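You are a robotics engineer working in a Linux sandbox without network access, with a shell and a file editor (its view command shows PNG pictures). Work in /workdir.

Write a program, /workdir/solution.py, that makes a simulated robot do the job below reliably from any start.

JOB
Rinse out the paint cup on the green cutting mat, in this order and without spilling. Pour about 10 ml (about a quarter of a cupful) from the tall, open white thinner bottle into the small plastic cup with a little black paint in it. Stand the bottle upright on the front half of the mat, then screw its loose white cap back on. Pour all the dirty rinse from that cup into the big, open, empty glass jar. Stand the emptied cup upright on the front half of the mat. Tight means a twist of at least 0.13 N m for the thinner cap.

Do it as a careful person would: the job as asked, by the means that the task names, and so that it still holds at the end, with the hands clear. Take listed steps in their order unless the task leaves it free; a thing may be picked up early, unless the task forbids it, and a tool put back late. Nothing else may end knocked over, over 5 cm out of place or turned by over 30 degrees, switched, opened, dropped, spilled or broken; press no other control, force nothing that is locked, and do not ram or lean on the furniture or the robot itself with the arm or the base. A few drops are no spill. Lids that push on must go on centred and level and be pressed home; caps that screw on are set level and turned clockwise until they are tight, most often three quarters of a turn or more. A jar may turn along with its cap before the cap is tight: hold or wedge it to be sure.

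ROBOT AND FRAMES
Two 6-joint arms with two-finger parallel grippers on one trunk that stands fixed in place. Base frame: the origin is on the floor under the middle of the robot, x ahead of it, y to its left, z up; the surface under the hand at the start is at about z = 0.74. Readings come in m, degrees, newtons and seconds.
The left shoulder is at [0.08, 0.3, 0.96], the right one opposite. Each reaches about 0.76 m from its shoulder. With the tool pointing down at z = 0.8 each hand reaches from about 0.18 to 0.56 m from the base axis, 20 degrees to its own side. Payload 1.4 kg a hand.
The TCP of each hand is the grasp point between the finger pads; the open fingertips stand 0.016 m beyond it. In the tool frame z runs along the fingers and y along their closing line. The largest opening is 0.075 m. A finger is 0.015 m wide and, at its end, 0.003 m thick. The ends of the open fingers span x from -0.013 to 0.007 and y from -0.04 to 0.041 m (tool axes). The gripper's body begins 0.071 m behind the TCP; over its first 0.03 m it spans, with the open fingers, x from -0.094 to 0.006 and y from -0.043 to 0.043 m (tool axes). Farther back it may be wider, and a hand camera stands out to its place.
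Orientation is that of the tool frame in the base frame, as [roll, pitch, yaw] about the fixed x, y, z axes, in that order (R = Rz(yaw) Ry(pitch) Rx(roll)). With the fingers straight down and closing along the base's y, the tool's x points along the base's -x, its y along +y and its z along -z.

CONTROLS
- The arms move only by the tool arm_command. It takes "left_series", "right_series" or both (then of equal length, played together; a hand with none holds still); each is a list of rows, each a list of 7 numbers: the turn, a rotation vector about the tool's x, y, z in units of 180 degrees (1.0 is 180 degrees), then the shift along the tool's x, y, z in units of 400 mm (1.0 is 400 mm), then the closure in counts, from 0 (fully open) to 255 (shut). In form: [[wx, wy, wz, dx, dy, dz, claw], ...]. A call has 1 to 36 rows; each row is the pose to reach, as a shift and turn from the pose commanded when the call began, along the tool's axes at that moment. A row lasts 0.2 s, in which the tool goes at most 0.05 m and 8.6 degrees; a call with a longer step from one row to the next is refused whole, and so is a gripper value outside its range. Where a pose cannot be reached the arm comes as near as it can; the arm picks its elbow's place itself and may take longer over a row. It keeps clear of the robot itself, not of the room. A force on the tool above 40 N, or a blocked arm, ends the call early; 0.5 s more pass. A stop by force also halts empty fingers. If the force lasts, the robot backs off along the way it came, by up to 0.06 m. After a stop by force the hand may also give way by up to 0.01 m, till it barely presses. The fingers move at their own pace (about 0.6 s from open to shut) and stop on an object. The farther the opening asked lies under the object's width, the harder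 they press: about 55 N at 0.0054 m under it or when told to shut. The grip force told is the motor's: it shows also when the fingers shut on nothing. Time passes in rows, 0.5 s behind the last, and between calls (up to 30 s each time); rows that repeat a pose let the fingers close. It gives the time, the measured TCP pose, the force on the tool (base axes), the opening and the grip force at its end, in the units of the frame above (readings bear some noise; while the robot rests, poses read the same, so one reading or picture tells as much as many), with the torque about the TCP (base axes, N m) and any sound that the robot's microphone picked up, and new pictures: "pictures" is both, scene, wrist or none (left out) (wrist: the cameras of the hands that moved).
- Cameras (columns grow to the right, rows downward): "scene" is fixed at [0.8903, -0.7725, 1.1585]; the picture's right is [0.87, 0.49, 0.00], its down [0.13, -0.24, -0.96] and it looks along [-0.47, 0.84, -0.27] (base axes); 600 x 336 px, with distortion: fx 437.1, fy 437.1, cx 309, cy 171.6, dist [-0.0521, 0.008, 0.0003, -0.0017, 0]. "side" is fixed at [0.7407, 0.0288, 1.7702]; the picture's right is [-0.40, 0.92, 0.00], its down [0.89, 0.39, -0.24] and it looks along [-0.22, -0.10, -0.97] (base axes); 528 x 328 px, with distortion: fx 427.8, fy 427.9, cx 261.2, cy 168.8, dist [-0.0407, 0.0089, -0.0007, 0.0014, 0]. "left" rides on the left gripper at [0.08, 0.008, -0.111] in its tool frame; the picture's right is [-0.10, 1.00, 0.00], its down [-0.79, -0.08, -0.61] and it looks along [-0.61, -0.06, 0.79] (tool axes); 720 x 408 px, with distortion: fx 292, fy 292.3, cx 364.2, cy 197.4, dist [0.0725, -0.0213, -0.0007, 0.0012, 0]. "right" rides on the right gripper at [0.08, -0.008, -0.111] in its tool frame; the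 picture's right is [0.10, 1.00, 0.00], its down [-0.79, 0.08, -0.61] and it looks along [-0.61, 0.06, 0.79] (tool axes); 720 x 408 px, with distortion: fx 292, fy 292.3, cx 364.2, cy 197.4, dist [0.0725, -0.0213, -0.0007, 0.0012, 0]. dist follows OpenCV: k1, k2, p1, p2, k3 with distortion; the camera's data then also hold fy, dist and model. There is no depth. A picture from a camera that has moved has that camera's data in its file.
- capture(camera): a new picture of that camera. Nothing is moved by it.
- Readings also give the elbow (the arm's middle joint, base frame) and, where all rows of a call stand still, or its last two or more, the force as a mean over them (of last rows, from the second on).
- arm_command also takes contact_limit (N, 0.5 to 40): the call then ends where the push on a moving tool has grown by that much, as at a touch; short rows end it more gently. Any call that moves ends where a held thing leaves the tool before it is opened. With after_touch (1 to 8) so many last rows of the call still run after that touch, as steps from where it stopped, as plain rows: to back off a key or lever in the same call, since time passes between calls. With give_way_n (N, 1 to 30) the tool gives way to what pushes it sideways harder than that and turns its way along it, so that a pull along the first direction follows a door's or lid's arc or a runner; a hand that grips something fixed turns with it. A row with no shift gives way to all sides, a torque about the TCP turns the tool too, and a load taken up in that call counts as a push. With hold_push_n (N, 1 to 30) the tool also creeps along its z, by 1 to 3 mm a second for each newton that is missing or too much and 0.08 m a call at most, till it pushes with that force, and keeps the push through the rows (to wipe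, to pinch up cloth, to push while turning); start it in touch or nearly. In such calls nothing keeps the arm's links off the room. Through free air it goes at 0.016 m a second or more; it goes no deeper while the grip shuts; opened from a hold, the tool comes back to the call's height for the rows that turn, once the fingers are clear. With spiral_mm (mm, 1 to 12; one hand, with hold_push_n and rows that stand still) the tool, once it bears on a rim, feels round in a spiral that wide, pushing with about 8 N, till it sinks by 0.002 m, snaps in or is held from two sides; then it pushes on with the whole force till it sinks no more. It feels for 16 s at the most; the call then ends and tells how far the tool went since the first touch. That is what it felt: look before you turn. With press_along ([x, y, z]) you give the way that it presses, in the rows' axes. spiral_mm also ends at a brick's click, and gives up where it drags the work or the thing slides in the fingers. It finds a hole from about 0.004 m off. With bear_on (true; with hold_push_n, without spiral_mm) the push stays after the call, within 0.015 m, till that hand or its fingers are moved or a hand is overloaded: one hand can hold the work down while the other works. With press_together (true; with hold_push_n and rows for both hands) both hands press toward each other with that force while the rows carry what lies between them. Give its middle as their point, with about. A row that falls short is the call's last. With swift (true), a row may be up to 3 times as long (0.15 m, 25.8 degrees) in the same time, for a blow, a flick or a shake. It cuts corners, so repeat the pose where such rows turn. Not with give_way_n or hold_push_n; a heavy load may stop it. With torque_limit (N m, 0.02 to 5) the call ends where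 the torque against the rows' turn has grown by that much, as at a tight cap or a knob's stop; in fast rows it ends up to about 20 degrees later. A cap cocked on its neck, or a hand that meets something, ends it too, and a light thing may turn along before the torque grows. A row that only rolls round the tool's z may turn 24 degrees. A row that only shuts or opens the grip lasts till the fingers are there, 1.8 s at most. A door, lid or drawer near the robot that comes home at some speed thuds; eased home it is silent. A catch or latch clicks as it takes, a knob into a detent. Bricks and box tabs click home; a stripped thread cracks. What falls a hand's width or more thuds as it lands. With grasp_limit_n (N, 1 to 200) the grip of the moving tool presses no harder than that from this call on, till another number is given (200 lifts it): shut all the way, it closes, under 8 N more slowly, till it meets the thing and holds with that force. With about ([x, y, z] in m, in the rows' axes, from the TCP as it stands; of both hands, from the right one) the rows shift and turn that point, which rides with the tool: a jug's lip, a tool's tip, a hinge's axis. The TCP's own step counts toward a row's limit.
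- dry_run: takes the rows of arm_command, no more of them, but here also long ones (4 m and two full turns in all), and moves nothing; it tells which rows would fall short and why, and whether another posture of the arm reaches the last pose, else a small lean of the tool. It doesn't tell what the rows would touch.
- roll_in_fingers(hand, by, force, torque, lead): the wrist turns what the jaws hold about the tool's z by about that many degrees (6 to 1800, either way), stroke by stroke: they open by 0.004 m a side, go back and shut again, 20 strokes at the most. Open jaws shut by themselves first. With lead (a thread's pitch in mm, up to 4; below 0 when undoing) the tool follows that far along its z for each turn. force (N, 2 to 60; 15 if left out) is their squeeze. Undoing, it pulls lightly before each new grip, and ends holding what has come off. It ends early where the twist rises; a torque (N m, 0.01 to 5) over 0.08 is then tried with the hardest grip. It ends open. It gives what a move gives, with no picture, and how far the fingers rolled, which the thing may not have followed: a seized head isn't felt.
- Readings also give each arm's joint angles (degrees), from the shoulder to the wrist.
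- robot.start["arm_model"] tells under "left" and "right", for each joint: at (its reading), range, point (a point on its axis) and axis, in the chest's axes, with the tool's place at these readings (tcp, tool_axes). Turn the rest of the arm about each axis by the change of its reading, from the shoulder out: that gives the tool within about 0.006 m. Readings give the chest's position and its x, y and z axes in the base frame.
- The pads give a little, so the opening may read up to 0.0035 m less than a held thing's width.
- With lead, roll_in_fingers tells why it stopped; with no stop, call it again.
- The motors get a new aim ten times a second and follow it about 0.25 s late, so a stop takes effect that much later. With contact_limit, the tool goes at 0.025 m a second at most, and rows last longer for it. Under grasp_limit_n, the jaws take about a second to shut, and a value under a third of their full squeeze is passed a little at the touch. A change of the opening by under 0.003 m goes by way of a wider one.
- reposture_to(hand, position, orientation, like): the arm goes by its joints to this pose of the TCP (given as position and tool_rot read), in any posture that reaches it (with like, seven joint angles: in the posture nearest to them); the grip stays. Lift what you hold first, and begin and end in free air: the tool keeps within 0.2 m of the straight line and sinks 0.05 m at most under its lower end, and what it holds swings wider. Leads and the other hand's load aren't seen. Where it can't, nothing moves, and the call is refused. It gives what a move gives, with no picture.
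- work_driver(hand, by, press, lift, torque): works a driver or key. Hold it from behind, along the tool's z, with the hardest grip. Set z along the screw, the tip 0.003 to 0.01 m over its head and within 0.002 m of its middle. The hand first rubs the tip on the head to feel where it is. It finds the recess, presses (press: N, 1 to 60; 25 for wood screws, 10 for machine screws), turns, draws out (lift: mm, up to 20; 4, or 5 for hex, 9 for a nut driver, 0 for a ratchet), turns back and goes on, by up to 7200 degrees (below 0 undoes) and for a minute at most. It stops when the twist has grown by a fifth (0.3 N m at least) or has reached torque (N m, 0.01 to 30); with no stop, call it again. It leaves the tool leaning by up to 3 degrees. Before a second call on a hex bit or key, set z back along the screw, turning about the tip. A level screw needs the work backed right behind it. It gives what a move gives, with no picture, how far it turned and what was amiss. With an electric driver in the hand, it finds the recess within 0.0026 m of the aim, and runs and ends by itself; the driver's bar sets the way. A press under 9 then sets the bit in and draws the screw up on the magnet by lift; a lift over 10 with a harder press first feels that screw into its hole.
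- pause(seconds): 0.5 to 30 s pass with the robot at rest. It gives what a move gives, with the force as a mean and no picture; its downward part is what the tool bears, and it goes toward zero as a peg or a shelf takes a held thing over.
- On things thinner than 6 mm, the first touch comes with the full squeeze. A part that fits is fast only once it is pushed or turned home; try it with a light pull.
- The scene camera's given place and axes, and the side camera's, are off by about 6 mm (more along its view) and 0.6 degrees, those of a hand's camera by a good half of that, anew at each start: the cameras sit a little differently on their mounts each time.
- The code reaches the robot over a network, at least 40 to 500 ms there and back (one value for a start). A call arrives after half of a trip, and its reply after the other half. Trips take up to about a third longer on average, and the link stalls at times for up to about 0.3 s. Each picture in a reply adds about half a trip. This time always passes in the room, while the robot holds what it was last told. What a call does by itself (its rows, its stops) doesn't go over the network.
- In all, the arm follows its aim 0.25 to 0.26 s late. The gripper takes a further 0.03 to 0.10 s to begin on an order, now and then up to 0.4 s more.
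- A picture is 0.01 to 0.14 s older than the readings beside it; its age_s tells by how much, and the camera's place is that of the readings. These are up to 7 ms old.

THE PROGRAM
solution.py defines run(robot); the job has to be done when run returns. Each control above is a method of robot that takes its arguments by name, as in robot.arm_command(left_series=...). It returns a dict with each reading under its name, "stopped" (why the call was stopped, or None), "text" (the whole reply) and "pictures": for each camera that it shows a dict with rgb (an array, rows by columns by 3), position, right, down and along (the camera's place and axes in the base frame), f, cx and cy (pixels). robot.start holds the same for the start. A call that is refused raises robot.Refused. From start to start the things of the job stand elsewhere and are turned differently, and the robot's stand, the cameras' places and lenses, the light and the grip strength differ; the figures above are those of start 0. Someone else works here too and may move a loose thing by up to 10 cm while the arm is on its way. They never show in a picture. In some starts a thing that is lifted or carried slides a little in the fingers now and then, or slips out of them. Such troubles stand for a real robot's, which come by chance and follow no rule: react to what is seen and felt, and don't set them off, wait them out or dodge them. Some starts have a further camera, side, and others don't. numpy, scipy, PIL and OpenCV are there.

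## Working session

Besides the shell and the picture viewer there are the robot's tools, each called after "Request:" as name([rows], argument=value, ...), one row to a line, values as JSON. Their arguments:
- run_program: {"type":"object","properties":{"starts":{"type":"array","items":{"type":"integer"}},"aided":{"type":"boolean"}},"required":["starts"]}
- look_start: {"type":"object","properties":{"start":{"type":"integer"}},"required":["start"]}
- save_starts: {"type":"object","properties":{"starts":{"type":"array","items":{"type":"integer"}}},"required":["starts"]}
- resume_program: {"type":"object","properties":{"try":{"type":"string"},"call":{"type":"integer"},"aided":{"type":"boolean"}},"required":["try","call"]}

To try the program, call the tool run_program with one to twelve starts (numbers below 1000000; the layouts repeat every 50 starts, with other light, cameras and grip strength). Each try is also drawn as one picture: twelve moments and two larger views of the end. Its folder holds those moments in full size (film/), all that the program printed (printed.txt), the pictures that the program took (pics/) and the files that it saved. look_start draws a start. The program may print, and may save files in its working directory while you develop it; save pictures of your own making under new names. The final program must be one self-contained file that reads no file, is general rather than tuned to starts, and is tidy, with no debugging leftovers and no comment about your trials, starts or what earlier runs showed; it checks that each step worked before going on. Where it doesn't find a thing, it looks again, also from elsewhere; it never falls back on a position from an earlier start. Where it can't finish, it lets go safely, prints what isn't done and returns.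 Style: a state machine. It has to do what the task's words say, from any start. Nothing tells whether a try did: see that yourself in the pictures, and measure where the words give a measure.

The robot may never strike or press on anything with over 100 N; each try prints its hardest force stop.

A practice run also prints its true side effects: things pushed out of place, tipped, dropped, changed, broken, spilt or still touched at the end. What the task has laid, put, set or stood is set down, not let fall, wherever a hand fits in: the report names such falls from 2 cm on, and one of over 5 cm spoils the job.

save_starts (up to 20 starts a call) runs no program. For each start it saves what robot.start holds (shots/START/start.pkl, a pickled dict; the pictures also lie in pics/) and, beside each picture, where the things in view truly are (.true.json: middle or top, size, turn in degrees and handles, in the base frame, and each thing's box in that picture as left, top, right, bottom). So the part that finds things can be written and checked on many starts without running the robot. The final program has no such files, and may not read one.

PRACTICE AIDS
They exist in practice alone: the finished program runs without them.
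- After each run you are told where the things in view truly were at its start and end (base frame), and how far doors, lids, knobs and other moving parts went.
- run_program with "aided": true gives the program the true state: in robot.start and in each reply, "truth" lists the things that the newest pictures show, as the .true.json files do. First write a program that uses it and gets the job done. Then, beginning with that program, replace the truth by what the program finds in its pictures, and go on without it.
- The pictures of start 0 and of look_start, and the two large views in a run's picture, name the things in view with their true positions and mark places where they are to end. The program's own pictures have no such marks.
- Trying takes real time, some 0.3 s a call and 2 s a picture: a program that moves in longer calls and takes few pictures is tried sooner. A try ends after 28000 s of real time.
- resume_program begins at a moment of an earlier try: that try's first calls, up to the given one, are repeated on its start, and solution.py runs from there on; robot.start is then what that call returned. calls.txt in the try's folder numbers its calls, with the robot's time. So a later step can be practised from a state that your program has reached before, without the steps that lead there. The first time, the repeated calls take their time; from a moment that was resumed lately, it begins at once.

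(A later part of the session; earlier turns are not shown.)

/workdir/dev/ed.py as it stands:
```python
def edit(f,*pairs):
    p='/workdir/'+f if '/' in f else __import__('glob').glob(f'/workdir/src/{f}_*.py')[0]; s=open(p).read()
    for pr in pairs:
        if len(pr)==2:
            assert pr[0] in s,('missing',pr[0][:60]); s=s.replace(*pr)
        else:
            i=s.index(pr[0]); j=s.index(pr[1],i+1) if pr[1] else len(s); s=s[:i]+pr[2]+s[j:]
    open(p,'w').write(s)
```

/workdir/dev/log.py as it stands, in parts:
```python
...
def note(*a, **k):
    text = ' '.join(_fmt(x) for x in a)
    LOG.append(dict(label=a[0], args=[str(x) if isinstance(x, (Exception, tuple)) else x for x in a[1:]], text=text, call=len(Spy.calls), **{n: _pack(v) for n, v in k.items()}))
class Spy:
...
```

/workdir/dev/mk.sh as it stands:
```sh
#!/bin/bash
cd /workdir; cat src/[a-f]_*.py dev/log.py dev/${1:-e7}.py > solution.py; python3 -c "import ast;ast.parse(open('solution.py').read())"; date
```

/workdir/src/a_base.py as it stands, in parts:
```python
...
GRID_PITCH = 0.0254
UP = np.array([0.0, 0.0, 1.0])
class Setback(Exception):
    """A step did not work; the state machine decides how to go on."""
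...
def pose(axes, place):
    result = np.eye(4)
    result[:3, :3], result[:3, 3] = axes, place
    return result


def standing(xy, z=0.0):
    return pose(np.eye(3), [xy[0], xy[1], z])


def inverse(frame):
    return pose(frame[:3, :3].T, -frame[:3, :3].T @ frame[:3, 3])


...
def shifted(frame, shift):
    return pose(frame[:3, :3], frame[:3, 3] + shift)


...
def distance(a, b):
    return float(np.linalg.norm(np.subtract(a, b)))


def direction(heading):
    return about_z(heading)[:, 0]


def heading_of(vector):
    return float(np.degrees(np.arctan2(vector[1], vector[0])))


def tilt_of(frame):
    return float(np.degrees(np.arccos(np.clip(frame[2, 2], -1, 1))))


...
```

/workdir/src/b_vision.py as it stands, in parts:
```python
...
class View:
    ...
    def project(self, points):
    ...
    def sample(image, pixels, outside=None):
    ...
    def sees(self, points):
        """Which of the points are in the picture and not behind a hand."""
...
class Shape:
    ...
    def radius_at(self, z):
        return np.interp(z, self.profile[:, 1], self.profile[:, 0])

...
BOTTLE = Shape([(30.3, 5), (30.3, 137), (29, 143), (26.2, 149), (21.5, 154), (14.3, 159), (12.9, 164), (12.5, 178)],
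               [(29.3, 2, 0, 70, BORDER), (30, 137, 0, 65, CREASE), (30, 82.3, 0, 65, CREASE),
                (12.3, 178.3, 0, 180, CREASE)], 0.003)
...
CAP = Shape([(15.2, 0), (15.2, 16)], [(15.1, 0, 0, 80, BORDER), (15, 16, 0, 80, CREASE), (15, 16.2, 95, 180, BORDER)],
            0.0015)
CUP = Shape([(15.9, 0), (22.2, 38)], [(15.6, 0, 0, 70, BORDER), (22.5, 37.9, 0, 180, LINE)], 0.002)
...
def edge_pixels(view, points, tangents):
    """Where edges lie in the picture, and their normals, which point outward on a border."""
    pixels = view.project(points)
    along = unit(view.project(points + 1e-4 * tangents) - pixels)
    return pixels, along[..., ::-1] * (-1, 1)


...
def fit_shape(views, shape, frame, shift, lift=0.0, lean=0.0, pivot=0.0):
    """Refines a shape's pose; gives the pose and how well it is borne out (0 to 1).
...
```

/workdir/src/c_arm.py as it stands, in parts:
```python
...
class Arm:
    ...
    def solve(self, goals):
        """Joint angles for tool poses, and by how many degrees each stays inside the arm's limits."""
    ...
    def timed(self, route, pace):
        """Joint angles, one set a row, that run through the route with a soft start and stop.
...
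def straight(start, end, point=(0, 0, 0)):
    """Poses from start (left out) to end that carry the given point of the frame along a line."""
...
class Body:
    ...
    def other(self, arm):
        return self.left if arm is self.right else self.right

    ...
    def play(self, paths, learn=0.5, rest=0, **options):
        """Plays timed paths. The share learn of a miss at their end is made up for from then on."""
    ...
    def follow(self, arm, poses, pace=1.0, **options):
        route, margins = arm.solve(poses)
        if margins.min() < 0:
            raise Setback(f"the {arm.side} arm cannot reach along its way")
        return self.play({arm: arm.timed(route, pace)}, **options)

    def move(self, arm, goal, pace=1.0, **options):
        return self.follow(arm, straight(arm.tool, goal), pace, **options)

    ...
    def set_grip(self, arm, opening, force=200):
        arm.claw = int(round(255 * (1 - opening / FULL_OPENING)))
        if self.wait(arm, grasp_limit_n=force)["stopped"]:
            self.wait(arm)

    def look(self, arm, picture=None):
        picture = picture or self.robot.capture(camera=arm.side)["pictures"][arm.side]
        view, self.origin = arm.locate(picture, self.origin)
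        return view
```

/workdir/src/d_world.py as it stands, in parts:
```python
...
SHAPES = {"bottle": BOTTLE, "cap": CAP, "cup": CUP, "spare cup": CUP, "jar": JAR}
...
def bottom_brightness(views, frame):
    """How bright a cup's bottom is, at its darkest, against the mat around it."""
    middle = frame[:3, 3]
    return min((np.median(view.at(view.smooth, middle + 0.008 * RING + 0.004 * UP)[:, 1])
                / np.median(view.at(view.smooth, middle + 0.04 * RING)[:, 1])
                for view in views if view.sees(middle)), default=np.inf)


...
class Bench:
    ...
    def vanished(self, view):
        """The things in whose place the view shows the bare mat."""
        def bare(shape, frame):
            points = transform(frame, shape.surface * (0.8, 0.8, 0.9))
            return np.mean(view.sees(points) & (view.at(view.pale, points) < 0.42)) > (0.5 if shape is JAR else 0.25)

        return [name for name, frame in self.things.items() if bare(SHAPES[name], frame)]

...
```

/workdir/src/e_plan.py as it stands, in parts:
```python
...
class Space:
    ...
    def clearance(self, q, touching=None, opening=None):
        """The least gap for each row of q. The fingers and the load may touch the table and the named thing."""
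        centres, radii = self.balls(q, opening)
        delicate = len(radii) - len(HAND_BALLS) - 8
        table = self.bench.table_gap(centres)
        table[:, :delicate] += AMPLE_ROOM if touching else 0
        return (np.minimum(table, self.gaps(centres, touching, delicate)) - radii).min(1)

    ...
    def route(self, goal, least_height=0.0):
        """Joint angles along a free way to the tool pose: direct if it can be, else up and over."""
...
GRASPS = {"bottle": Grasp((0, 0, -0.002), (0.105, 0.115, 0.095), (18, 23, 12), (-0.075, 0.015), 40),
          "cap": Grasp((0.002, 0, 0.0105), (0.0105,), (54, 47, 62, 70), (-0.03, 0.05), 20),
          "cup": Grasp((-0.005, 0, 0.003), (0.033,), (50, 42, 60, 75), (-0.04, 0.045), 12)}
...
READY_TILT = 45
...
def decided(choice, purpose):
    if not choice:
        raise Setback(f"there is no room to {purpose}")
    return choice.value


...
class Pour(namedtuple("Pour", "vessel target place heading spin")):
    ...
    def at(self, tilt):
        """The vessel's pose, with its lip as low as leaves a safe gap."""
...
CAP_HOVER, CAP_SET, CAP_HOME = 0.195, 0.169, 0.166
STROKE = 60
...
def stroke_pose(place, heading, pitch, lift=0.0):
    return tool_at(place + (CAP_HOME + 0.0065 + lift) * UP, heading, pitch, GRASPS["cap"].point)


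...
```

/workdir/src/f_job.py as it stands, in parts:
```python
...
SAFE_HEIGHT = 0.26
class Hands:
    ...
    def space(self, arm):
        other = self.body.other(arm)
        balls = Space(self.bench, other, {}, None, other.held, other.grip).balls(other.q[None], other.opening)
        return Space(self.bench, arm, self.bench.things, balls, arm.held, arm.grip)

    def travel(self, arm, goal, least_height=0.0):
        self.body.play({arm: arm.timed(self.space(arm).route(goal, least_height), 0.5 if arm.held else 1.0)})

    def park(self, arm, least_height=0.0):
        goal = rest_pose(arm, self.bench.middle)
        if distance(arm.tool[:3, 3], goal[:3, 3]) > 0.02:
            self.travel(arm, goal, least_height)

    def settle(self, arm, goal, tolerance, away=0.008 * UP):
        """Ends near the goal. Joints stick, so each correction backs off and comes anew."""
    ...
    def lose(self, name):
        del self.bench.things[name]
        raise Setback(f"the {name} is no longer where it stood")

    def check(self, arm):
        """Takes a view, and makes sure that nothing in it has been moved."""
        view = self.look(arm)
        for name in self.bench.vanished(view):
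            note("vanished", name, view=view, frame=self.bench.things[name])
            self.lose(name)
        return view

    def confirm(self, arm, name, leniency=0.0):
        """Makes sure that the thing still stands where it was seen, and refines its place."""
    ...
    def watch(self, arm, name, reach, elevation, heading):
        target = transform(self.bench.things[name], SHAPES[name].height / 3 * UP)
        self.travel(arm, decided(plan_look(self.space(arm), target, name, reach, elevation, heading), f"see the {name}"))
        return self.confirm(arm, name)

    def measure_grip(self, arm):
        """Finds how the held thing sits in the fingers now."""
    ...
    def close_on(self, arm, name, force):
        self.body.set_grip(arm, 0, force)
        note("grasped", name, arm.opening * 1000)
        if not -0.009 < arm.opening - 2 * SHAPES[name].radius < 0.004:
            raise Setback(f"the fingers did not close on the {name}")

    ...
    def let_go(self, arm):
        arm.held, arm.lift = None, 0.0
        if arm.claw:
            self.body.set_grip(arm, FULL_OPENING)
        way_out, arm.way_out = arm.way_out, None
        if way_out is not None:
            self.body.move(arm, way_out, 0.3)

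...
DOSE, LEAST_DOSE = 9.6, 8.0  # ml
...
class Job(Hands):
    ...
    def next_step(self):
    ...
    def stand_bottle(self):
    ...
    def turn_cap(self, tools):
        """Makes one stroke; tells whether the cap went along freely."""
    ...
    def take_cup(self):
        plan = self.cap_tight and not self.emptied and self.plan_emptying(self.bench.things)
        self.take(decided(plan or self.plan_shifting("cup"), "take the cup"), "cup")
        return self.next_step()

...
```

View /workdir/v/a.png

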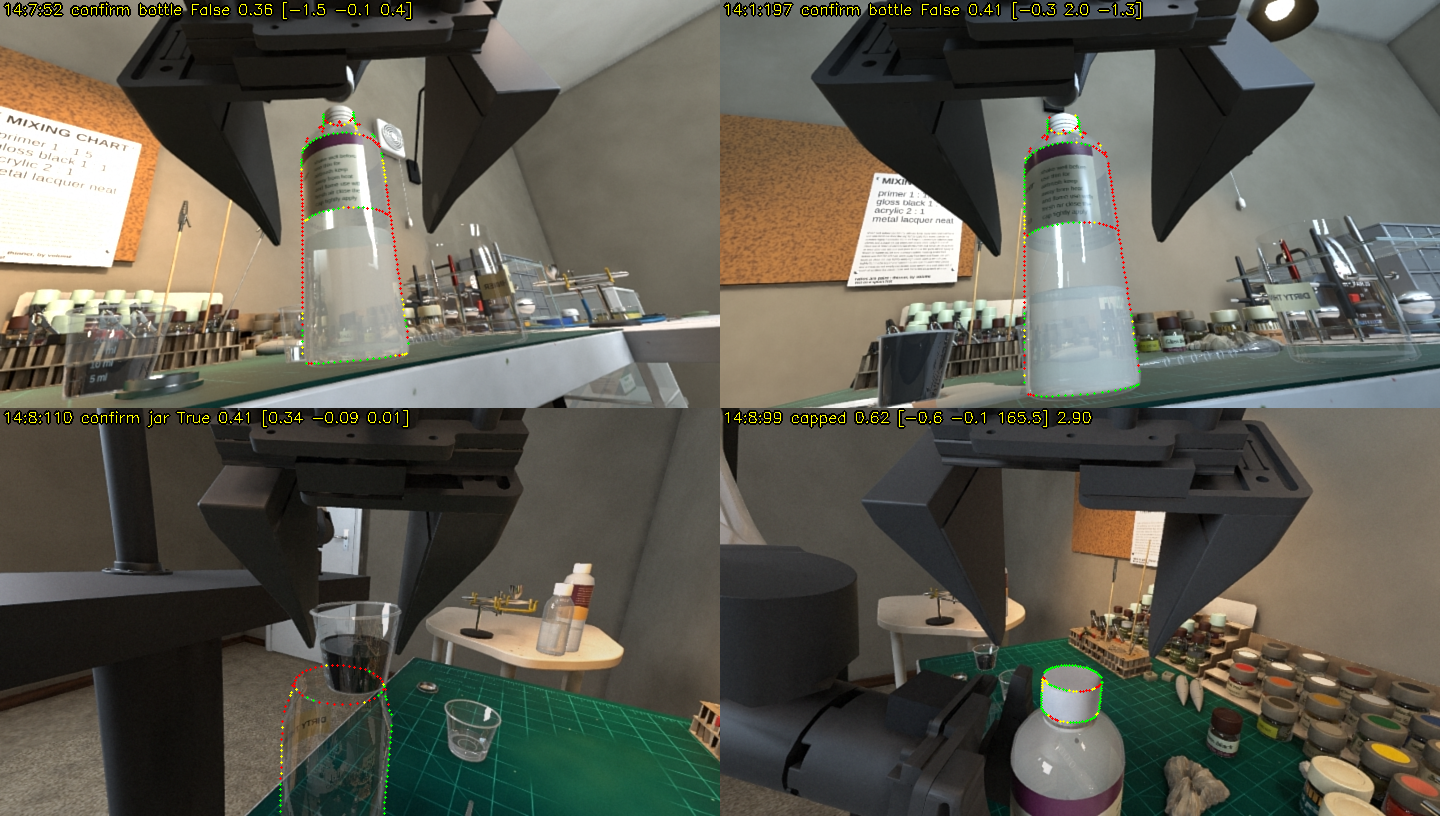

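```bash
cd /workdir && python3 - <<'E'
import sys; sys.path.insert(0,'dev')
from ed import edit
edit('d',
("def liquid_in(view, frame):","class Bench:",'''def liquid_in(view, frame):
    """The millilitres in a standing cup, by the dark liquid's edge on its far wall; None if no edge shows."""
    middle, eye, step, floor = frame[:3, 3], view.pose[:3, 3], 0.0001, 0.001
    levels = np.arange(-0.002, 0.035, step)
    radii = CUP.radius_at(levels) - 0.0009
    wall = np.array([direction(heading_of(middle - eye) + aside) for aside in range(-66, 67, 3)])
    points = middle + radii[:, None, None] * wall + levels[:, None, None] * UP
    pixels, normals = edge_pixels(view, points, np.cross(UP, wall))
    below, above = (view.sample(view.smooth[..., 1], pixels + side * normals) + 6 for side in (-1, 1))
    rim = view.project([middle + CUP.height * UP + CUP.radius * direction(heading) for heading in range(0, 360, 2)])
    rim_width = 2.2 + 0.001 * view.matrix[0, 0] / distance(eye, middle)
    weights = np.clip(cKDTree(rim).query(pixels)[0] - rim_width, 0, 1) * view.sees(points)
    contrast = (np.clip((above - below) / (above + below), -0.3, 0.3) * weights).sum(1) / (weights.sum(1) + 8)
    if contrast.max() < 0.07:
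        return None
    slope = (np.clip(above - below, -30, 30) * weights).sum(1) / (weights.sum(1) + 1)
    level = levels[(slope * (np.abs(levels - levels[contrast.argmax()]) < 0.002)).argmax()]
    return float(1e6 * np.pi * step * (radii[(levels > floor) & (levels < level)] ** 2).sum())


'''),
("        self.things = {}\n        self.corner","        self.things, self.doubted = {}, set()\n        self.corner"),
("        gone = {name for view in views for name in self.vanished(view)}\n        found = {}\n","        gone = self.doubted.union(*map(self.vanished, views))\n        found, self.doubted = {}, set()\n"))
edit('e',
("    def route(self, goal, least_height=0.0):\n        \"\"\"Joint angles along a free way to the tool pose: direct if it can be, else up and over.\"\"\"",
 "    def route(self, goal, least_height=0.0):\n        \"\"\"Joint angles along a free way to the tool pose, as direct as it can be; if possible, over least_height.\"\"\""),
("        for back, height in sorted(itertools.product((0, 0.07, 0.14), np.arange(least_height, 0.42, 0.02)), key=sum):\n",
 "        detours = itertools.product((0, 0.07, 0.14), np.arange(0, 0.42, 0.02))\n        for back, height in sorted(detours, key=lambda detour: sum(detour) + 20 * max(0, least_height - detour[1])):\n"),
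("def plan_watch(space, pourer, pour):","def plan_watch(space, pourer, pour, elevation=51):"),
('"cup", 0.27, 47,','"cup", 0.27, elevation,'))
edit('f',
("        del self.bench.things[name]\n        raise","        self.bench.doubted.add(name)\n        raise"),
("    def confirm(self, arm, name, leniency=0.0):","    def watch(",'''    def confirm(self, arm, name):
        """Makes sure that the thing still stands where it was seen, and refines its place.

        Where its outline is faint, the other hand looks too.
        """
        def fit(view):
            return fit_shape([view], SHAPES[name], self.bench.things[name], 0.003, 0.0004 if view.on_grid else 0.002)

        view = self.check(arm)
        frame, support = fit(view)
        note("confirm", name, view.on_grid, support, (frame - self.bench.things[name])[:3, 3] * 1000, view=view, frame=frame)
        if support < 0.5:
            second = self.check(self.body.other(arm))
            note("second", name, second.on_grid, fit(second)[1], (fit(second)[0] - self.bench.things[name])[:3, 3] * 1000, view=second, frame=fit(second)[0])
            if max(support, fit(second)[1]) < 0.43:
                self.lose(name)
        if support > 0.35:
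            self.bench.things[name] = standing(frame[:2, 3])
        return view

'''),
("self.confirm(arm, name, leniency=0.1)","self.confirm(arm, name)"),
("    def tilt(self, arm, tilt, pace, **options):","    def let_go(",'''    def tilting(self, arm, tilt, pace):
        """The timed path that brings the held vessel to this tilt of the pour."""
        now = tilt_of(arm.load)
        tilts = np.linspace(now, tilt, int(abs(tilt - now) / 5) + 2)[1:]
        return arm.timed(arm.reach([self.pour.at(each) @ inverse(arm.grip) for each in tilts]), pace)

    def tilt(self, arm, tilt, pace, **options):
        self.body.play({arm: self.tilting(arm, tilt, pace)}, **options)

    def splash(self, arm, tilt, rows):
        """Tilts for so many rows and back in one call, so that no delay can prolong the flow."""
        path = self.tilting(arm, tilt, 0.5)
        self.body.play({arm: np.vstack([path, np.tile(path[-1], (rows, 1)), path[-2::-1], arm.q])}, learn=0, rest=3)

'''),
("((0.008, 0.15, arm.lift), (-0.002, 0.05, arm.lift), (-0.004, 0.02, 0.0))","((0.008, 0.15, arm.lift), (-0.0015, 0.05, arm.lift), (-0.0025, 0.02, 0.0))"),
("DOSE, LEAST_DOSE = 9.6, 8.0  # ml\n","DOSE, LEAST_DOSE = 10.0, 9.2  # ml\nPAUSE_TILT, FIRST_TILT, LAST_TILT = 68, 81, 90\n"),
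("            if not arm.still_holds:\n                self.let_go(arm)\n                self.park(arm, SAFE_HEIGHT)\n","            if not arm.still_holds:\n                self.let_go(arm)\n            if arm.held in (None, \"cap\"):\n                self.park(arm, SAFE_HEIGHT)\n"),
("        self.travel(watcher, decided(plan_watch(","    def stand_bottle(",'''        outlook = plan_watch(self.space(watcher), self.space(arm), self.pour, (51, 55, 47)[self.setbacks % 3])
        self.travel(watcher, decided(outlook, "watch the cup"))
        self.confirm(watcher, "cup")
        self.pour = self.pour._replace(place=self.bench.things["cup"][:3, 3])
        note("pour", self.pour[3:], self.paint)
        self.tilt(arm, PAUSE_TILT, 0.4)
        self.dose(arm, watcher)
        self.poured = True
        self.tilt(arm, READY_TILT, 0.6)
        self.park(watcher)
        self.tilt(arm, 0, 0.6)
        self.measure_grip(arm)
        return self.next_step()

    def thinner_in_cup(self, watcher):
        view = self.check(watcher)
        amount = liquid_in(view, self.bench.things["cup"])
        note("level", amount, tilt_of(self.body.other(watcher).load), view=view, frame=self.bench.things["cup"], bottle=self.body.other(watcher).load)
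        if amount is None:
            raise Setback("the level in the cup is not seen")
        self.paint = amount if self.paint is None else self.paint
        return amount - self.paint

    def dose(self, arm, watcher):
        """Pours splash by splash, sizing each by what the last one brought into the cup."""
        tilt, rows, amount = FIRST_TILT, 4, self.thinner_in_cup(watcher)
        while amount < LEAST_DOSE:
            if tilt > LAST_TILT:
                raise Setback("no thinner is seen running into the cup")
            self.measure_grip(arm)
            note("splash", tilt, rows)
            self.splash(arm, tilt, rows)
            gain = self.thinner_in_cup(watcher) - amount
            amount += gain
            if gain < -1.5:
                raise Setback("the level in the cup is not clear")
            if gain < 1.0:
                tilt += np.interp(gain, (0.3, 1.0), (0.6, 0.25))
            else:
                tilt += 0.065 * gain  # makes up for the bottle's sinking level
                rows = int(np.clip((rows + 2) * (DOSE - amount) / gain - 2, 0, 8))

'''),
("        arm.way_out = shifted(arm.tool, 0.03 * UP)\n        self.let_go(arm)\n        view = self.look(arm)","    def take_cup(",'''        arm.way_out = shifted(arm.tool, 0.03 * UP)
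        self.let_go(arm)
        view = self.look(arm)
        bottle, _ = fit_shape([view], BOTTLE, self.bench.things["bottle"], 0.002)
        cap, support = fit_shape([view], CAP, shifted(bottle, (CAP_SET + CAP_HOME) / 2 * UP), 0.0005, 0.002)
        note("capped", support, (cap - bottle)[:3, 3] * 1000, view.on_grid, view=view, frame=cap)
        if support < 0.4:
            raise Setback("the cap is not seen on the bottle")
        if cap[2, 3] > CAP_SET - 0.001:
            return self.back_cap_off
        self.cap_tight = True
        self.let_go(hold.arm)
        for each in (arm, hold.arm):
            self.park(each)
        return self.next_step()

    def back_cap_off(self):
        """A cap that binds before it is home is turned back, so that it can find its thread."""
        for _ in range(3):
            self.make_stroke(range(STROKE, -1, -5))
        return self.tighten_cap

'''),
("    def tighten_cap(self):","        arm.way_out = shifted(arm.tool, 0.03 * UP)",'''    def make_stroke(self, turns):
        """Takes a new grip of the cap and turns it; tells whether it went along freely."""
        arm, pitch, heading, _ = self.capping
        first, *others = (stroke_pose(self.bench.things["bottle"][:3, 3], heading - turn, pitch) for turn in turns)
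        self.body.set_grip(arm, 0.045)
        self.body.follow(arm, straight(arm.tool, first, GRASPS["cap"].point))
        self.settle(arm, first, 0.002)
        self.close_on(arm, "cap", GRASPS["cap"].force)
        return self.turn_cap(others)

    def tighten_cap(self):
        """Turns the cap stroke by stroke until it has withstood the tightening torque twice running."""
        arm, hold, free = self.capping.arm, self.capping.hold, []
        while free[-2:] != [False, False]:
            if len(free) > 12:
                raise Setback("the cap does not become tight")
            free.append(self.make_stroke(range(0, STROKE + 1, 5)))
'''),
('        """Makes one stroke; tells whether the cap went along freely."""\n','        """Turns the gripped cap through these tool poses; tells whether it went along freely."""\n'),
('note("stop", stop, Spy.calls[-1][2]["text"][-300:], ','note("stop", str(stop)[:60], '),
("""        self.park(arm)
        for arm in self.body.arms:
            self.check(arm)
        return None
""","""        self.emptied = bottom_brightness([view], self.bench.things["cup"]) > DARK_BOTTOM
        self.park(arm)
        for arm in self.body.arms:
            self.check(arm)
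        return None if self.emptied else self.take_cup
"""))
edit('d',("bottom_brightness(views, frames[0]) > 1.15","bottom_brightness(views, frames[0]) > DARK_BOTTOM"),
("CELL = GRID_PITCH / 10\n","CELL = GRID_PITCH / 10\n# A cup whose bottom is less bright than this, against the mat, has paint in it.\nDARK_BOTTOM = 1.15\n"))
edit('c',
("    def offsets(self, q):",'''    def reach(self, goals):
        """Joint angles for tool poses that must all be within reach."""
        q, margins = self.solve(goals)
        if margins.min() < 0:
            raise Setback(f"the {self.side} arm cannot reach so far")
        return q

    def offsets(self, q):'''),
("        route, margins = arm.solve(poses)\n","    def move(","        return self.play({arm: arm.timed(arm.reach(poses), pace)}, **options)\n\n"))
edit('e',("        ends, margins = arm.solve(goal)\n","        detours =","        first_gap, last_gap = self.clearance(np.vstack([arm.q, arm.reach(goal)]))\n"))
E
dev/mk.sh
```

```text
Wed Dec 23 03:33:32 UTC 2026
```

Request:
run_program(starts=[1,7,29,10])

```text
start 1: the program ran to its end; ended at 1087 s after 405 calls; force stops 0; side effects: none; picture: runs/015_start1/film.png
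truly, at the start (base frame, m): thinner bottle middle [0.659, -0.004, 0.831], turned 104.0 degrees; paint cup middle [0.52, 0.081, 0.761], turned -19.0 degrees; green cutting mat top [0.54, -0.1, 0.742], turned -90.0 degrees; waste jar middle [0.46, -0.202, 0.788], turned 94.0 degrees; spare airbrush middle [0.516, 0.452, 0.829], turned -68.0 degrees; spare airbrush middle [0.548, -0.418, 0.82], turned 162.0 degrees; spare airbrush holder middle [0.517, 0.438, 0.793], turned -90.0 degrees; pipette middle [0.535, -0.143, 0.746], turned 88.0 degrees; spare airbrush middle [0.595, -0.418, 0.82], turned 162.0 degrees; bottle cap middle [0.622, 0.414, 0.868], turned -90.0 degrees; airbrush cup lid middle [0.464, 0.098, 0.745], turned -90.0 degrees; water bottle middle [0.622, 0.414, 0.807], turned -90.0 degrees; cotton wad middle [0.625, -0.256, 0.75]; spare airbrush middle [0.646, -0.418, 0.82], turned 162.0 degrees; paint cap middle [0.677, -0.361, 0.788], turned -142.0 degrees; acrylic thinner bottle middle [0.65, 0.465, 0.827], turned -82.0 degrees
truly, at the end (base frame, m): thinner bottle middle [0.457, -0.017, 0.831], turned 123.0 degrees; paint cup middle [0.52, 0.081, 0.761], turned -19.0 degrees; green cutting mat top [0.54, -0.1, 0.742], turned -90.0 degrees; waste jar middle [0.46, -0.202, 0.788], turned 94.0 degrees; thinner cap middle [0.457, -0.017, 0.915], turned -33.0 degrees; spare airbrush middle [0.548, -0.418, 0.82], turned 162.0 degrees; spare airbrush middle [0.516, 0.452, 0.829], turned -68.0 degrees; spare airbrush holder middle [0.517, 0.438, 0.793], turned -90.0 degrees; spare airbrush middle [0.595, -0.418, 0.82], turned 162.0 degrees; pipette bulb middle [0.533, -0.202, 0.754], slid to -0.0 (shut 0.0, open 0.005); bottle cap middle [0.622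, 0.414, 0.868], turned -90.0 degrees; airbrush cup lid middle [0.464, 0.098, 0.745], turned -90.0 degrees; pipette middle [0.535, -0.143, 0.746], turned 88.0 degrees; airbrush middle [0.495, -0.608, 0.827], turned -76.0 degrees; spare airbrush middle [0.646, -0.418, 0.82], turned 162.0 degrees; water bottle middle [0.622, 0.414, 0.807], turned -90.0 degrees
truly, parts that move: pipette bulb slides from 0 (shut) to 5 (open) mm: -0 at the start, -0 to -0 on the way, -0 at the end; beige stick's clip lever turns from 0 (shut) to 20 (open) degrees: -0 at the start, -0 to -0 on the way, -0 at the end; red clamp lever turns from 0 (shut) to 40 (open) degrees: -0 at the start, -0 to -0 on the way, -0 at the end; grey clamp lever turns from 0 (shut) to 40 (open) degrees: -0 at the start, -0 to -0 on the way, -0 at the end; grey clamp lever turns from 0 (shut) to 40 (open) degrees: -0 at the start, -0 to -0 on the way, -0 at the end; silver stick's clip lever turns from 0 (shut) to 20 (open) degrees: -0 at the start, -0 to -0 on the way, -0 at the end; grey clamp lever turns from 0 (shut) to 40 (open) degrees: -0 at the start, -0 to -0 on the way, -0 at the end; grey clamp lever turns from 0 (shut) to 40 (open) degrees: -0 at the start, -0 to -0 on the way, -0 at the end
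pour_thinner: the level in the cup is not seen
tighten_cap: the cap is not seen on the bottle
steady_bottle: the bottle is no longer where it stood
steady_bottle: the bottle is no longer where it stood
steady_bottle: the bottle is no longer where it stood
steady_bottle: the bottle is no longer where it stood
steady_bottle: the bottle is no longer where it stood
steady_bottle: the bottle is no longer where it stood
steady_bottle: the bottle is no longer where it stood
steady_bottle: the bottle is no longer where it stood
steady_bottle: the bottle is no longer where it stood
steady_bottle: the bottle is no longer where it stood
Not done: screwing the cap on, emptying the cup, standing the cup

start 7: the program ran to its end; ended at 118 s after 59 calls; force stops 0; side effects: thinner tipped; thinner is still touched; picture: runs/015_start7/film.png
truly, at the start (base frame, m): thinner bottle middle [0.702, -0.059, 0.831], turned 108.0 degrees; paint cup middle [0.57, 0.061, 0.761], turned 62.0 degrees; green cutting mat top [0.59, -0.15, 0.742], turned -90.0 degrees; waste jar middle [0.499, -0.17, 0.788], turned -38.0 degrees; spare airbrush middle [0.566, 0.402, 0.829], turned -68.0 degrees; spare airbrush holder middle [0.567, 0.388, 0.793], turned -90.0 degrees; pipette bulb middle [0.583, -0.252, 0.754], slid to -0.0 (shut 0.0, open 0.005); pipette middle [0.585, -0.193, 0.746], turned 88.0 degrees; spare airbrush middle [0.598, -0.468, 0.82], turned 162.0 degrees; bottle cap middle [0.672, 0.364, 0.868], turned -90.0 degrees; water bottle middle [0.672, 0.364, 0.807], turned -90.0 degrees; spare airbrush middle [0.645, -0.468, 0.82], turned 162.0 degrees; cotton wad middle [0.675, -0.306, 0.75]; airbrush cup lid middle [0.514, 0.048, 0.745], turned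 -90.0 degrees; thinner cap middle [0.64, -0.14, 0.75], turned -90.0 degrees; bottle cap middle [0.7, 0.415, 0.908], turned -82.0 degrees
truly, at the end (base frame, m): thinner bottle middle [0.619, 0.142, 0.805], turned 48.0 degrees; paint cup middle [0.57, 0.061, 0.761], turned 62.0 degrees; green cutting mat top [0.59, -0.15, 0.742], turned -90.0 degrees; waste jar middle [0.499, -0.17, 0.788], turned -38.0 degrees; airbrush cup lid middle [0.514, 0.048, 0.745], turned -90.0 degrees; thinner cup middle [0.576, -0.055, 0.761], turned -130.0 degrees; red clamp lever middle [0.79, 0.08, 0.783], turned to -0.0 degrees (shut 0.0, open 40.0); spring clamp middle [0.804, 0.071, 0.783], turned 152.0 degrees; spring clamp middle [0.831, 0.065, 0.793], turned -90.0 degrees; cardboard block middle [0.816, 0.024, 0.76], turned -90.0 degrees; grey clamp lever middle [0.831, 0.05, 0.8], turned to -0.0 degrees (shut 0.0, open 40.0); spring clamp middle [0.841, 0.119, 0.793], turned -90.0 degrees; grey clamp lever middle [0.841, 0.105, 0.8], turned to -0.0 degrees (shut 0.0, open 40.0); clip stick middle [0.804, 0.009, 0.852], turned -90.0 degrees; spring clamp middle [0.842, 0.035, 0.793], turned -90.0 degrees; grey clamp lever middle [0.842, 0.021, 0.8], turned to -0.0 degrees (shut 0.0, open 40.0)
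truly, parts that move: pipette bulb slides from 0 (shut) to 5 (open) mm: -0 at the start, -0 to -0 on the way, -0 at the end; beige stick's clip lever turns from 0 (shut) to 20 (open) degrees: -0 at the start, -0 to -0 on the way, -0 at the end; silver stick's clip lever turns from 0 (shut) to 20 (open) degrees: -0 at the start, -0 to -0 on the way, -0 at the end; red clamp lever turns from 0 (shut) to 40 (open) degrees: -0 at the start, -0 to -0 on the way, -0 at the end; grey clamp lever turns from 0 (shut) to 40 (open) degrees: -0 at the start, -0 to -0 on the way, -0 at the end; grey clamp lever turns from 0 (shut) to 40 (open) degrees: -0 at the start, -0 to -0 on the way, -0 at the end; grey clamp lever turns from 0 (shut) to 40 (open) degrees: -0 at the start, -0 to -0 on the way, -0 at the end
pour_thinner: a move was refused (row 1 steps farther than a row can; nothing moved)
recover: a move was refused (row 1 steps farther than a row can; nothing moved)
recover: a move was refused (row 1 steps farther than a row can; nothing moved)
recover: a move was refused (row 1 steps farther than a row can; nothing moved)
recover: a move was refused (row 1 steps farther than a row can; nothing moved)
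recover: a move was refused (row 1 steps farther than a row can; nothing moved)
recover: a move was refused (row 1 steps farther than a row can; nothing moved)
recover: a move was refused (row 1 steps farther than a row can; nothing moved)
recover: a move was refused (row 1 steps farther than a row can; nothing moved)
recover: a move was refused (row 1 steps farther than a row can; nothing moved)
recover: a move was refused (row 1 steps farther than a row can; nothing moved)
recover: a move was refused (row 1 steps farther than a row can; nothing moved)
The left hand stays where it is: a move was refused (row 1 steps farther than a row can; nothing moved)
Not done: pouring the thinner, standing the bottle, screwing the cap on, emptying the cup, standing the cup

start 29: the program ran to its end; ended at 608 s after 244 calls; force stops 0; side effects: none; picture: runs/015_start29/film.png
truly, at the start (base frame, m): thinner bottle middle [0.708, 0.014, 0.831], turned 6.0 degrees; paint cup middle [0.573, 0.15, 0.761], turned -172.0 degrees; green cutting mat top [0.59, -0.05, 0.742], turned -90.0 degrees; waste jar middle [0.508, -0.174, 0.788], turned 153.0 degrees; spare airbrush middle [0.598, -0.368, 0.82], turned 162.0 degrees; airbrush cup lid middle [0.514, 0.148, 0.745], turned -90.0 degrees; spare airbrush middle [0.645, -0.368, 0.82], turned 162.0 degrees; pipette bulb middle [0.583, -0.152, 0.754], slid to -0.0 (shut 0.0, open 0.005); spare airbrush middle [0.566, 0.502, 0.829], turned -68.0 degrees; spare airbrush holder middle [0.567, 0.488, 0.793], turned -90.0 degrees; pipette middle [0.585, -0.093, 0.746], turned 88.0 degrees; airbrush trigger middle [0.549, -0.557, 0.846], slid to -0.0 (shut 0.0, open 0.004); airbrush holder middle [0.523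, -0.546, 0.791], turned -90.0 degrees; airbrush middle [0.545, -0.558, 0.827], turned -76.0 degrees; spare airbrush middle [0.696, -0.368, 0.82], turned 162.0 degrees; bottle cap middle [0.672, 0.464, 0.868], turned -90.0 degrees
truly, at the end (base frame, m): thinner bottle middle [0.505, 0.004, 0.831], turned -38.0 degrees; paint cup middle [0.56, 0.173, 0.761], turned -134.0 degrees; green cutting mat top [0.59, -0.05, 0.742], turned -90.0 degrees; waste jar middle [0.508, -0.174, 0.788], turned 153.0 degrees; thinner cap middle [0.505, 0.004, 0.915], turned -85.0 degrees; spare airbrush middle [0.598, -0.368, 0.82], turned 162.0 degrees; airbrush cup lid middle [0.514, 0.148, 0.745], turned -90.0 degrees; spare airbrush middle [0.566, 0.502, 0.829], turned -68.0 degrees; airbrush middle [0.545, -0.558, 0.827], turned -76.0 degrees; spare airbrush middle [0.645, -0.368, 0.82], turned 162.0 degrees; spare airbrush holder middle [0.567, 0.488, 0.793], turned -90.0 degrees; airbrush holder middle [0.523, -0.546, 0.791], turned -90.0 degrees
truly, parts that move: pipette bulb slides from 0 (shut) to 5 (open) mm: -0 at the start, -0 to -0 on the way, -0 at the end; airbrush trigger slides from 0 (shut) to 4 (open) mm: -0 at the start, -0 to -0 on the way, -0 at the end; beige stick's clip lever turns from 0 (shut) to 20 (open) degrees: -0 at the start, -0 to -0 on the way, -0 at the end; silver stick's clip lever turns from 0 (shut) to 20 (open) degrees: -0 at the start, -0 to -0 on the way, -0 at the end; grey clamp lever turns from 0 (shut) to 40 (open) degrees: -0 at the start, -0 to -0 on the way, -0 at the end; grey clamp lever turns from 0 (shut) to 40 (open) degrees: -0 at the start, -0 to -0 on the way, -0 at the end; grey clamp lever turns from 0 (shut) to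 40 (open) degrees: -0 at the start, -0 to -0 on the way, -0 at the end; red clamp lever turns from 0 (shut) to 40 (open) degrees: -0 at the start, -0 to -0 on the way, -0 at the end
All steps are done.

start 10: the program ran to its end; ended at 702 s after 337 calls; force stops 0; side effects: paint cup is still touched; picture: runs/015_start10/film.png
truly, at the start (base frame, m): thinner bottle middle [0.596, 0.003, 0.831], turned 63.0 degrees; paint cup middle [0.471, 0.072, 0.761], turned -110.0 degrees; green cutting mat top [0.49, -0.1, 0.742], turned -90.0 degrees; waste jar middle [0.414, -0.207, 0.788], turned -156.0 degrees; spare airbrush middle [0.498, -0.418, 0.82], turned 162.0 degrees; spare airbrush middle [0.466, 0.452, 0.829], turned -68.0 degrees; spare airbrush holder middle [0.467, 0.438, 0.793], turned -90.0 degrees; spare airbrush middle [0.545, -0.418, 0.82], turned 162.0 degrees; pipette middle [0.485, -0.143, 0.746], turned 88.0 degrees; water bottle middle [0.572, 0.414, 0.807], turned -90.0 degrees; cotton wad middle [0.575, -0.256, 0.75]; spare airbrush middle [0.596, -0.418, 0.82], turned 162.0 degrees; airbrush cup lid middle [0.414, 0.098, 0.745], turned -90.0 degrees; paint cap middle [0.627, -0.361, 0.788], turned -142.0 degrees; bottle cap middle [0.6, 0.465, 0.908], turned -82.0 degrees; primer jar middle [0.627, -0.361, 0.768], turned -142.0 degrees
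truly, at the end (base frame, m): thinner bottle middle [0.425, -0.045, 0.831], turned 80.0 degrees; paint cup middle [0.477, 0.066, 0.811], turned -111.0 degrees; green cutting mat top [0.49, -0.1, 0.742], turned -90.0 degrees; waste jar middle [0.414, -0.207, 0.788], turned -156.0 degrees; thinner cup middle [0.477, -0.004, 0.761], turned -130.0 degrees; airbrush cup lid middle [0.414, 0.098, 0.745], turned -90.0 degrees; thinner cap middle [0.425, -0.045, 0.915], turned -39.0 degrees; cutting mat middle [0.587, -0.086, 0.741], turned -90.0 degrees; red clamp lever middle [0.69, 0.13, 0.783], turned to -0.0 degrees (shut 0.0, open 40.0); clip stick middle [0.704, 0.059, 0.852], turned -89.0 degrees; spring clamp middle [0.704, 0.121, 0.783], turned 152.0 degrees; pipette middle [0.485, -0.143, 0.746], turned 88.0 degrees; cardboard block middle [0.716, 0.074, 0.76], turned -90.0 degrees; grey clamp lever middle [0.731, 0.101, 0.8], turned to -0.0 degrees (shut 0.0, open 40.0); bamboo skewer middle [0.724, 0.0, 0.871], turned -90.0 degrees; spring clamp middle [0.731, 0.115, 0.793], turned -90.0 degrees
truly, parts that move: pipette bulb slides from 0 (shut) to 5 (open) mm: -0 at the start, -0 to -0 on the way, -0 at the end; beige stick's clip lever turns from 0 (shut) to 20 (open) degrees: -0 at the start, -0 to -0 on the way, -0 at the end; red clamp lever turns from 0 (shut) to 40 (open) degrees: -0 at the start, -0 to -0 on the way, -0 at the end; grey clamp lever turns from 0 (shut) to 40 (open) degrees: -0 at the start, -0 to -0 on the way, -0 at the end; grey clamp lever turns from 0 (shut) to 40 (open) degrees: -0 at the start, -0 to -0 on the way, -0 at the end; grey clamp lever turns from 0 (shut) to 40 (open) degrees: -0 at the start, -0 to -0 on the way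, -0 at the end; silver stick's clip lever turns from 0 (shut) to 20 (open) degrees: -0 at the start, -0 to -0 on the way, -0 at the end; grey clamp lever turns from 0 (shut) to 40 (open) degrees: -0 at the start, -0 to -0 on the way, -0 at the end
pour_thinner: the level in the cup is not seen
pour_thinner: the level in the cup is not seen
set_cap_on: the cap does not go onto the neck
empty_cup: there is no free way for the right arm
empty_cup: there is no free way for the right arm
empty_cup: there is no free way for the right arm
survey: there is no free way for the left arm
recover: there is no free way for the left arm
recover: there is no free way for the left arm
recover: there is no free way for the left arm
recover: there is no free way for the left arm
recover: there is no free way for the left arm
The left hand stays where it is: there is no free way for the left arm
The right hand stays where it is: a move was refused (row 1 steps farther than a row can; nothing moved)
Not done: emptying the cup, standing the cup
```

```bash
cd /workdir && cat > dev/lv.sh <<'E'
#!/bin/bash
# dose summaries
for d in /workdir/runs/$1_start*; do echo -n "${d##*_}: "; grep -E " (level|pour|splash) " $d/log.txt | grep -v SETBACK | awk '{ if ($3=="level") printf "%s ", $4; else if ($3=="splash") printf "[%.1f/%s]",$4,$5; else printf "| %s%.0f) ", $4, $5}'; echo; done
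E
chmod +x dev/lv.sh; dev/lv.sh 015; echo; sed -n '/set_cap_on/,$p' runs/015_start1/log.txt | grep -vE "settle|grasped|STATE|things" | head -24 | cut -c1-150; echo; tail -n 36 runs/015_start7/log.txt | head -12 | cut -c1-150
```

```text
start1: | (240,103) 4.05 [81.0/4]3.73 [81.6/4]4.13 [82.2/4]3.41 [82.8/4]3.81 [83.3/4]4.38 [83.8/4]4.54 [84.4/4]4.38 [85.0/4]None | (240,103) 3.65 [81.0/4]3.25 [81.6/4]4.62 [81.7/8]4.29 [82.3/8]4.29 [82.9/8]3.97 [83.5/8]4.21 [84.1/8]4.21 [84.7/8]3.97 [85.3/8]4.95 [85.5/8]4.62 [86.2/8]8.93 [86.4/8]14.09 
start10: | (240,106) 3.97 [81.0/4]4.13 [81.6/4]3.97 [82.2/4]3.89 [82.8/4]3.97 [83.4/4]4.13 [84.0/4]4.05 [84.6/4]None | (240,106) 3.65 [81.0/4]3.89 [81.6/4]3.97 [82.2/4]3.89 [82.8/4]4.21 [83.4/4]4.46 [84.0/4]3.17 [84.6/4]4.21 [84.7/8]4.95 [85.0/8]5.79 [85.4/8]None | (240,106) 6.81 [81.0/4]7.16 [81.6/4]6.64 [82.2/4]7.42 [82.5/4]7.24 [83.1/4]7.16 [83.7/4]7.42 [84.3/4]8.04 [84.8/4]8.48 [85.3/4]9.66 [85.4/8]9.39 [86.0/8]15.72 
start29: | (250,28) 3.57 [81.0/4]3.81 [81.6/4]3.49 [82.2/4]3.65 [82.8/4]3.57 [83.4/4]3.73 [84.0/4]3.57 [84.6/4]3.89 [85.2/4]4.38 [85.7/4]8.04 [85.9/7]12.31 [86.2/0]14.39 
start7: | (240,74) 3.57 [81.0/4]3.65 [81.6/4]3.73 [82.2/4]3.97 [82.8/4]3.81 [83.4/4]3.73 [84.0/4]3.65 [84.6/4]

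113 c141 seat [5.4 4.3 177.9] 2.14 [-0.5 -1.2 7.4]
114 c143 grip cap 0.53 29.60 [0.4 -0.0 -1.0 0.5 1.9 -0.4] [0.53 0.53]
118 c149 seat [8.4 6.3 177.7] 2.53 [-0.9 -1.2 5.9]
119 c151 grip cap 0.53 29.60 [0.1 0.0 -0.1 -0.1 1.2 0.2] [0.53 0.53]
121 c155 seat [3.1 5.4 178.1] 2.13 [-4.9 -2.1 6.3]
122 c157 grip cap 0.46 29.60 [0.17 -0.03 -0.18 -0.16 0.24 0.19] [0.46 0.47]
124 c161 seat [0.4 -3.2 169.6] 0.49 [-0.5 -0.1 6.4]
125 c162 stroke [3.9 -1.3 178.5] [-0.07 -0.04 0.10] [0.01 0.03 -0.01]
129 c168 stroke [0.9 -2.1 171.2] [0.07 0.03 0.03] [-0.07 -0.09 -0.05]
132 c173 stroke [1.4 -2.8 170.6] [0.07 0.06 0.08] [-0.10 -0.07 -0.09]
135 c178 stroke [0.6 -3.3 169.6] [0.07 0.01 0.10] [0.00 -0.06 -0.05]
138 c183 stroke [2.8 -3.5 172.3] [0.13 -0.09 0.08] [0.02 0.04 -0.06]
141 c188 stroke [1.8 -3.8 171.1] [0.17 -0.01 0.30] [-0.12 -0.06 -0.18]
144 c193 stop stopped in row 3 (right hand): the torque grew by the amount 1.89 [0.04 0.05 -0.13] [0.03 -0.13 0.18]
147 c198 stop stopped in row 3 (right hand): the torque grew by the amount 2.41 [0.15 0.04 0.08] [-0.05 -0.09 -0.04]
148 c201 capped 0.37 [0.1 -0.5 162.8] True
149 c201 SETBACK the cap is not seen on the bottle
154 c220 confirm bottle True 0.58 [-0.26 -0.07 0.43]
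155 c222 confirm bottle False 0.41 [-1.5 -0.2 -0.6]
156 c223 second bottle True 0.25 [-0.30 -0.38 0.45]
157 c223 SETBACK the bottle is no longer where it stood
162 c240 confirm bottle True 0.57 [0.16 0.22 0.43]
163 c242 confirm bottle False 0.40 [-1.9 -1.2 -0.2]
164 c243 second bottle True 0.25 [-0.41 -0.40 0.41]

26 c34 level 3.97 64.45
27 c35 grip bottle 0.74 59.40 [-0.08 0.04 0.12 -0.01 -0.07 0.02] [0.74 0.74 0.74 0.44 0.44 0.43 0.43]
28 c35 splash 82.80 4
29 c37 level 3.81 64.73
30 c38 grip bottle 0.74 58.90 [-1.7 -0.3 4.1 0.0 -2.8 -0.1] [0.74 0.74 0.74 0.43 0.42 0.42 0.36]
31 c38 splash 83.40 4
32 c40 level 3.73 62.72
33 c41 grip bottle 0.76 58.80 [-2.7 -0.2 5.8 -0.0 -3.6 -0.1] [0.76 0.76 0.76 0.50 0.44 0.41 0.41]
34 c41 splash 84.00 4
35 c43 level 3.65 77.13
36 c44 grip bottle 0.77 58.80 [-0.07 -0.02 0.18 0.02 -0.03 -0.04] [0.77 0.77 0.77 0.49 0.43 0.42 0.41]
37 c44 splash 84.60 4
```

```bash
cd /workdir && sed -n '/STATE stand_bottle/,$p' runs/015_start10/log.txt | grep -vE "settle|things" | head -100 | cut -c1-140 | sed 's/stopped in //; s/(right hand): the torque grew by the.* \([0-9-]*\.[0-9]* \[\)/\1/'
```

```text
117 c141 STATE stand_bottle 49.99
118 c142 site bottle [419.0 -39.0]
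119 c144 grip bottle 0.51 59.00 [-0.08 0.07 0.24 -0.01 -0.13 0.05] [0.51 0.51 0.52 0.37 0.30 0.27 0.26]
120 c145 down [-1.1 0.6 7.1] 0.39 [-0.8 0.7 2.1]
121 c146 down [0.5 -0.7 1.4] 0.26 [-1.1 0.6 1.8]
122 c147 down [1.4 -1.7 0.6] 0.84 [-1.5 0.9 4.3]
123 c150 confirm bottle False 0.48 [-0.23 -0.43 0.07]
124 c151 second bottle True 0.72 [0.09 0.76 0.47]
125 c152 STATE take_cap 64.67
126 c154 confirm cap True 0.78 [0.15 0.15 0.23]
127 c156 confirm cap True 0.78 [-0.14 -0.12 0.24]
130 c159 confirm cap True 0.78 [0.06 0.09 0.12]
131 c160 grasped cap 29.20
132 c162 grip cap 0.73 29.20 [-0.1 0.2 -2.0 1.7 3.1 -0.6] [0.73 0.73]
133 c163 STATE steady_bottle 65.63
134 c166 confirm bottle True 0.71 [0.8 2.2 0.4]
135 c168 confirm bottle False 0.43 [0.40 -0.82 0.76]
136 c169 second bottle True 0.56 [-0.58 -0.66 0.57]
139 c172 confirm bottle False 0.43 [-0.19 0.22 0.85]
140 c173 second bottle True 0.45 [0.32 0.14 0.06]
141 c174 grasped bottle 59.20
142 c176 grip cap 0.59 29.20 [0.45 -0.41 -0.70 0.20 0.82 -0.06] [0.59 0.59]
143 c178 grip cap 0.63 29.20 [0.50 0.05 -0.12 0.90 0.96 -0.37] [0.63 0.63]
144 c178 neck 0.50 [-0.63 -0.75 0.00] [0.21 0.54 0.69] [True, True]
145 c178 STATE set_cap_on 66.63
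149 c184 seat [2.4 2.8 176.7] 1.37 [-3.3 -1.6 6.3]
150 c186 grip cap 0.64 29.20 [2.4 -0.1 -1.9 0.0 8.8 0.5] [0.53 0.64]
153 c191 seat [3.7 5.1 177.7] 1.45 [-2.6 -0.8 7.7]
154 c193 grip cap 0.60 29.20 [0.6 -0.0 -0.7 0.5 3.5 -0.1] [0.60 0.58]
156 c197 seat [0.5 3.5 177.8] 1.34 [0.3 0.0 9.1]
157 c199 grip cap 0.60 29.20 [0.6 0.0 -1.0 -0.5 3.2 0.6] [0.60 0.61]
160 c204 seat [3.6 1.8 177.2] 1.75 [0.0 -1.6 6.8]
161 c206 grip cap 0.58 29.20 [0.9 0.0 -1.7 -0.4 4.2 0.6] [0.58 0.57]
164 c211 seat [7.0 3.6 178.0] 2.25 [0.7 0.0 7.9]
165 c213 grip cap 0.57 29.20 [0.0 -0.0 0.2 0.2 1.5 -0.1] [0.57 0.56]
166 c213 SETBACK the cap does not go onto the neck
167 c213 STATE recover 67.60
168 c217 STATE survey 67.66
170 c223 STATE steady_bottle 75.02
171 c226 confirm bottle True 0.72 [0.33 0.37 0.55]
172 c228 confirm bottle False 0.45 [2.3 0.5 1.0]
173 c229 second bottle True 0.51 [-1.2 -0.5 0.5]
175 c231 confirm bottle False 0.48 [-3.9 -0.9 0.2]
176 c232 second bottle True 0.48 [-0.83 -0.62 0.05]
177 c233 grasped bottle 59.20
178 c235 grip cap 0.58 29.20 [-0.17 -0.01 0.56 -0.09 -0.57 0.07] [0.58 0.58]
179 c237 grip cap 0.57 29.20 [0.19 -0.02 -0.73 0.17 0.64 -0.15] [0.57 0.59]
180 c237 neck 0.57 [3.2 0.8 0.0] [0.37 0.45 0.02] [True, False]
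181 c237 STATE set_cap_on 75.89
184 c242 seat [4.9 3.9 177.5] 1.82 [-3.4 -1.3 6.5]
185 c244 grip cap 0.58 29.20 [0.22 0.00 -0.27 -0.18 0.39 0.21] [0.58 0.57]
187 c248 seat [6.7 6.8 177.2] 2.06 [-1.9 -1.5 6.8]
188 c250 grip cap 0.59 29.20 [0.5 -0.0 -0.7 -0.1 2.0 0.2] [0.59 0.64]
190 c254 seat [2.7 5.3 177.3] 2.20 [-0.6 -1.3 5.5]
191 c256 grip cap 0.65 29.20 [0.3 0.0 0.2 0.3 3.2 -0.2] [0.65 0.68]
193 c260 seat [-0.8 -2.4 168.2] 0.06 [0.6 -0.4 5.9]
194 c261 stroke [8.3 1.7 177.5] [-0.04 -0.07 0.08] [-0.12 0.15 0.00]
195 c262 STATE tighten_cap 76.52
197 c266 grasped cap 29.80
198 c267 stroke [-0.5 -0.7 171.7] [0.03 -0.08 0.07] [-0.02 -0.01 -0.01]
200 c271 grasped cap 29.60
201 c272 stroke [0.2 -0.9 172.2] [0.09 -0.05 0.13] [0.08 -0.10 0.09]
203 c276 grasped cap 29.40
204 c277 stroke [0.7 -1.5 171.3] [0.05 -0.05 0.11] [-0.01 -0.04 -0.02]
206 c281 grasped cap 29.60
207 c282 stroke [0.6 -1.6 171.6] [0.14 -0.06 0.15] [0.01 0.02 -0.10]
209 c286 grasped cap 29.40
210 c287 stroke [0.4 -2.1 171.5] [0.07 -0.03 0.35] [-0.08 -0.07 -0.21]
212 c291 grasped cap 29.40
213 c292 stop row 3 1.78 [0.05 0.02 -0.11] [0.03 -0.21 0.15]
215 c296 grasped cap 29.40
216 c297 stop row 3 2.03 [0.10 0.00 -0.13] [0.03 -0.21 0.15]
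217 c300 capped 0.47 [-0.8 0.1 165.1] False
218 c304 STATE take_cup 77.15
219 c306 confirm cup True 0.92 [-0.00 -0.15 0.05]
220 c308 confirm cup True 0.93 [0.07 0.04 -0.02]
224 c312 confirm cup True 0.91 [0.51 0.07 -0.37]
225 c313 grasped cup 41.60
226 c315 grip cup 0.80 41.60 [-1.2 0.3 2.2 0.2 -0.0 -0.1] [0.80 0.80 0.80]
227 c316 STATE empty_cup 78.52
228 c316 SETBACK there is no free way for the right arm
229 c316 STATE recover 79.10
230 c316 STATE survey 79.10
232 c322 STATE empty_cup 89.22
233 c322 SETBACK there is no free way for the right arm
234 c322 STATE recover 89.86
235 c322 STATE survey 89.87
237 c328 STATE empty_cup 99.28
238 c328 SETBACK there is no free way for the right arm
239 c328 STATE recover 99.89
240 c328 STATE survey 99.89
241 c333 SETBACK there is no free way for the left arm
242 c333 STATE recover 100.81
243 c333 SETBACK there is no free way for the left arm
244 c333 STATE recover 101.33
245 c333 SETBACK there is no free way for the left arm
246 c333 STATE recover 101.84
247 c333 SETBACK there is no free way for the left arm
248 c333 STATE recover 102.37
249 c333 SETBACK there is no free way for the left arm
```

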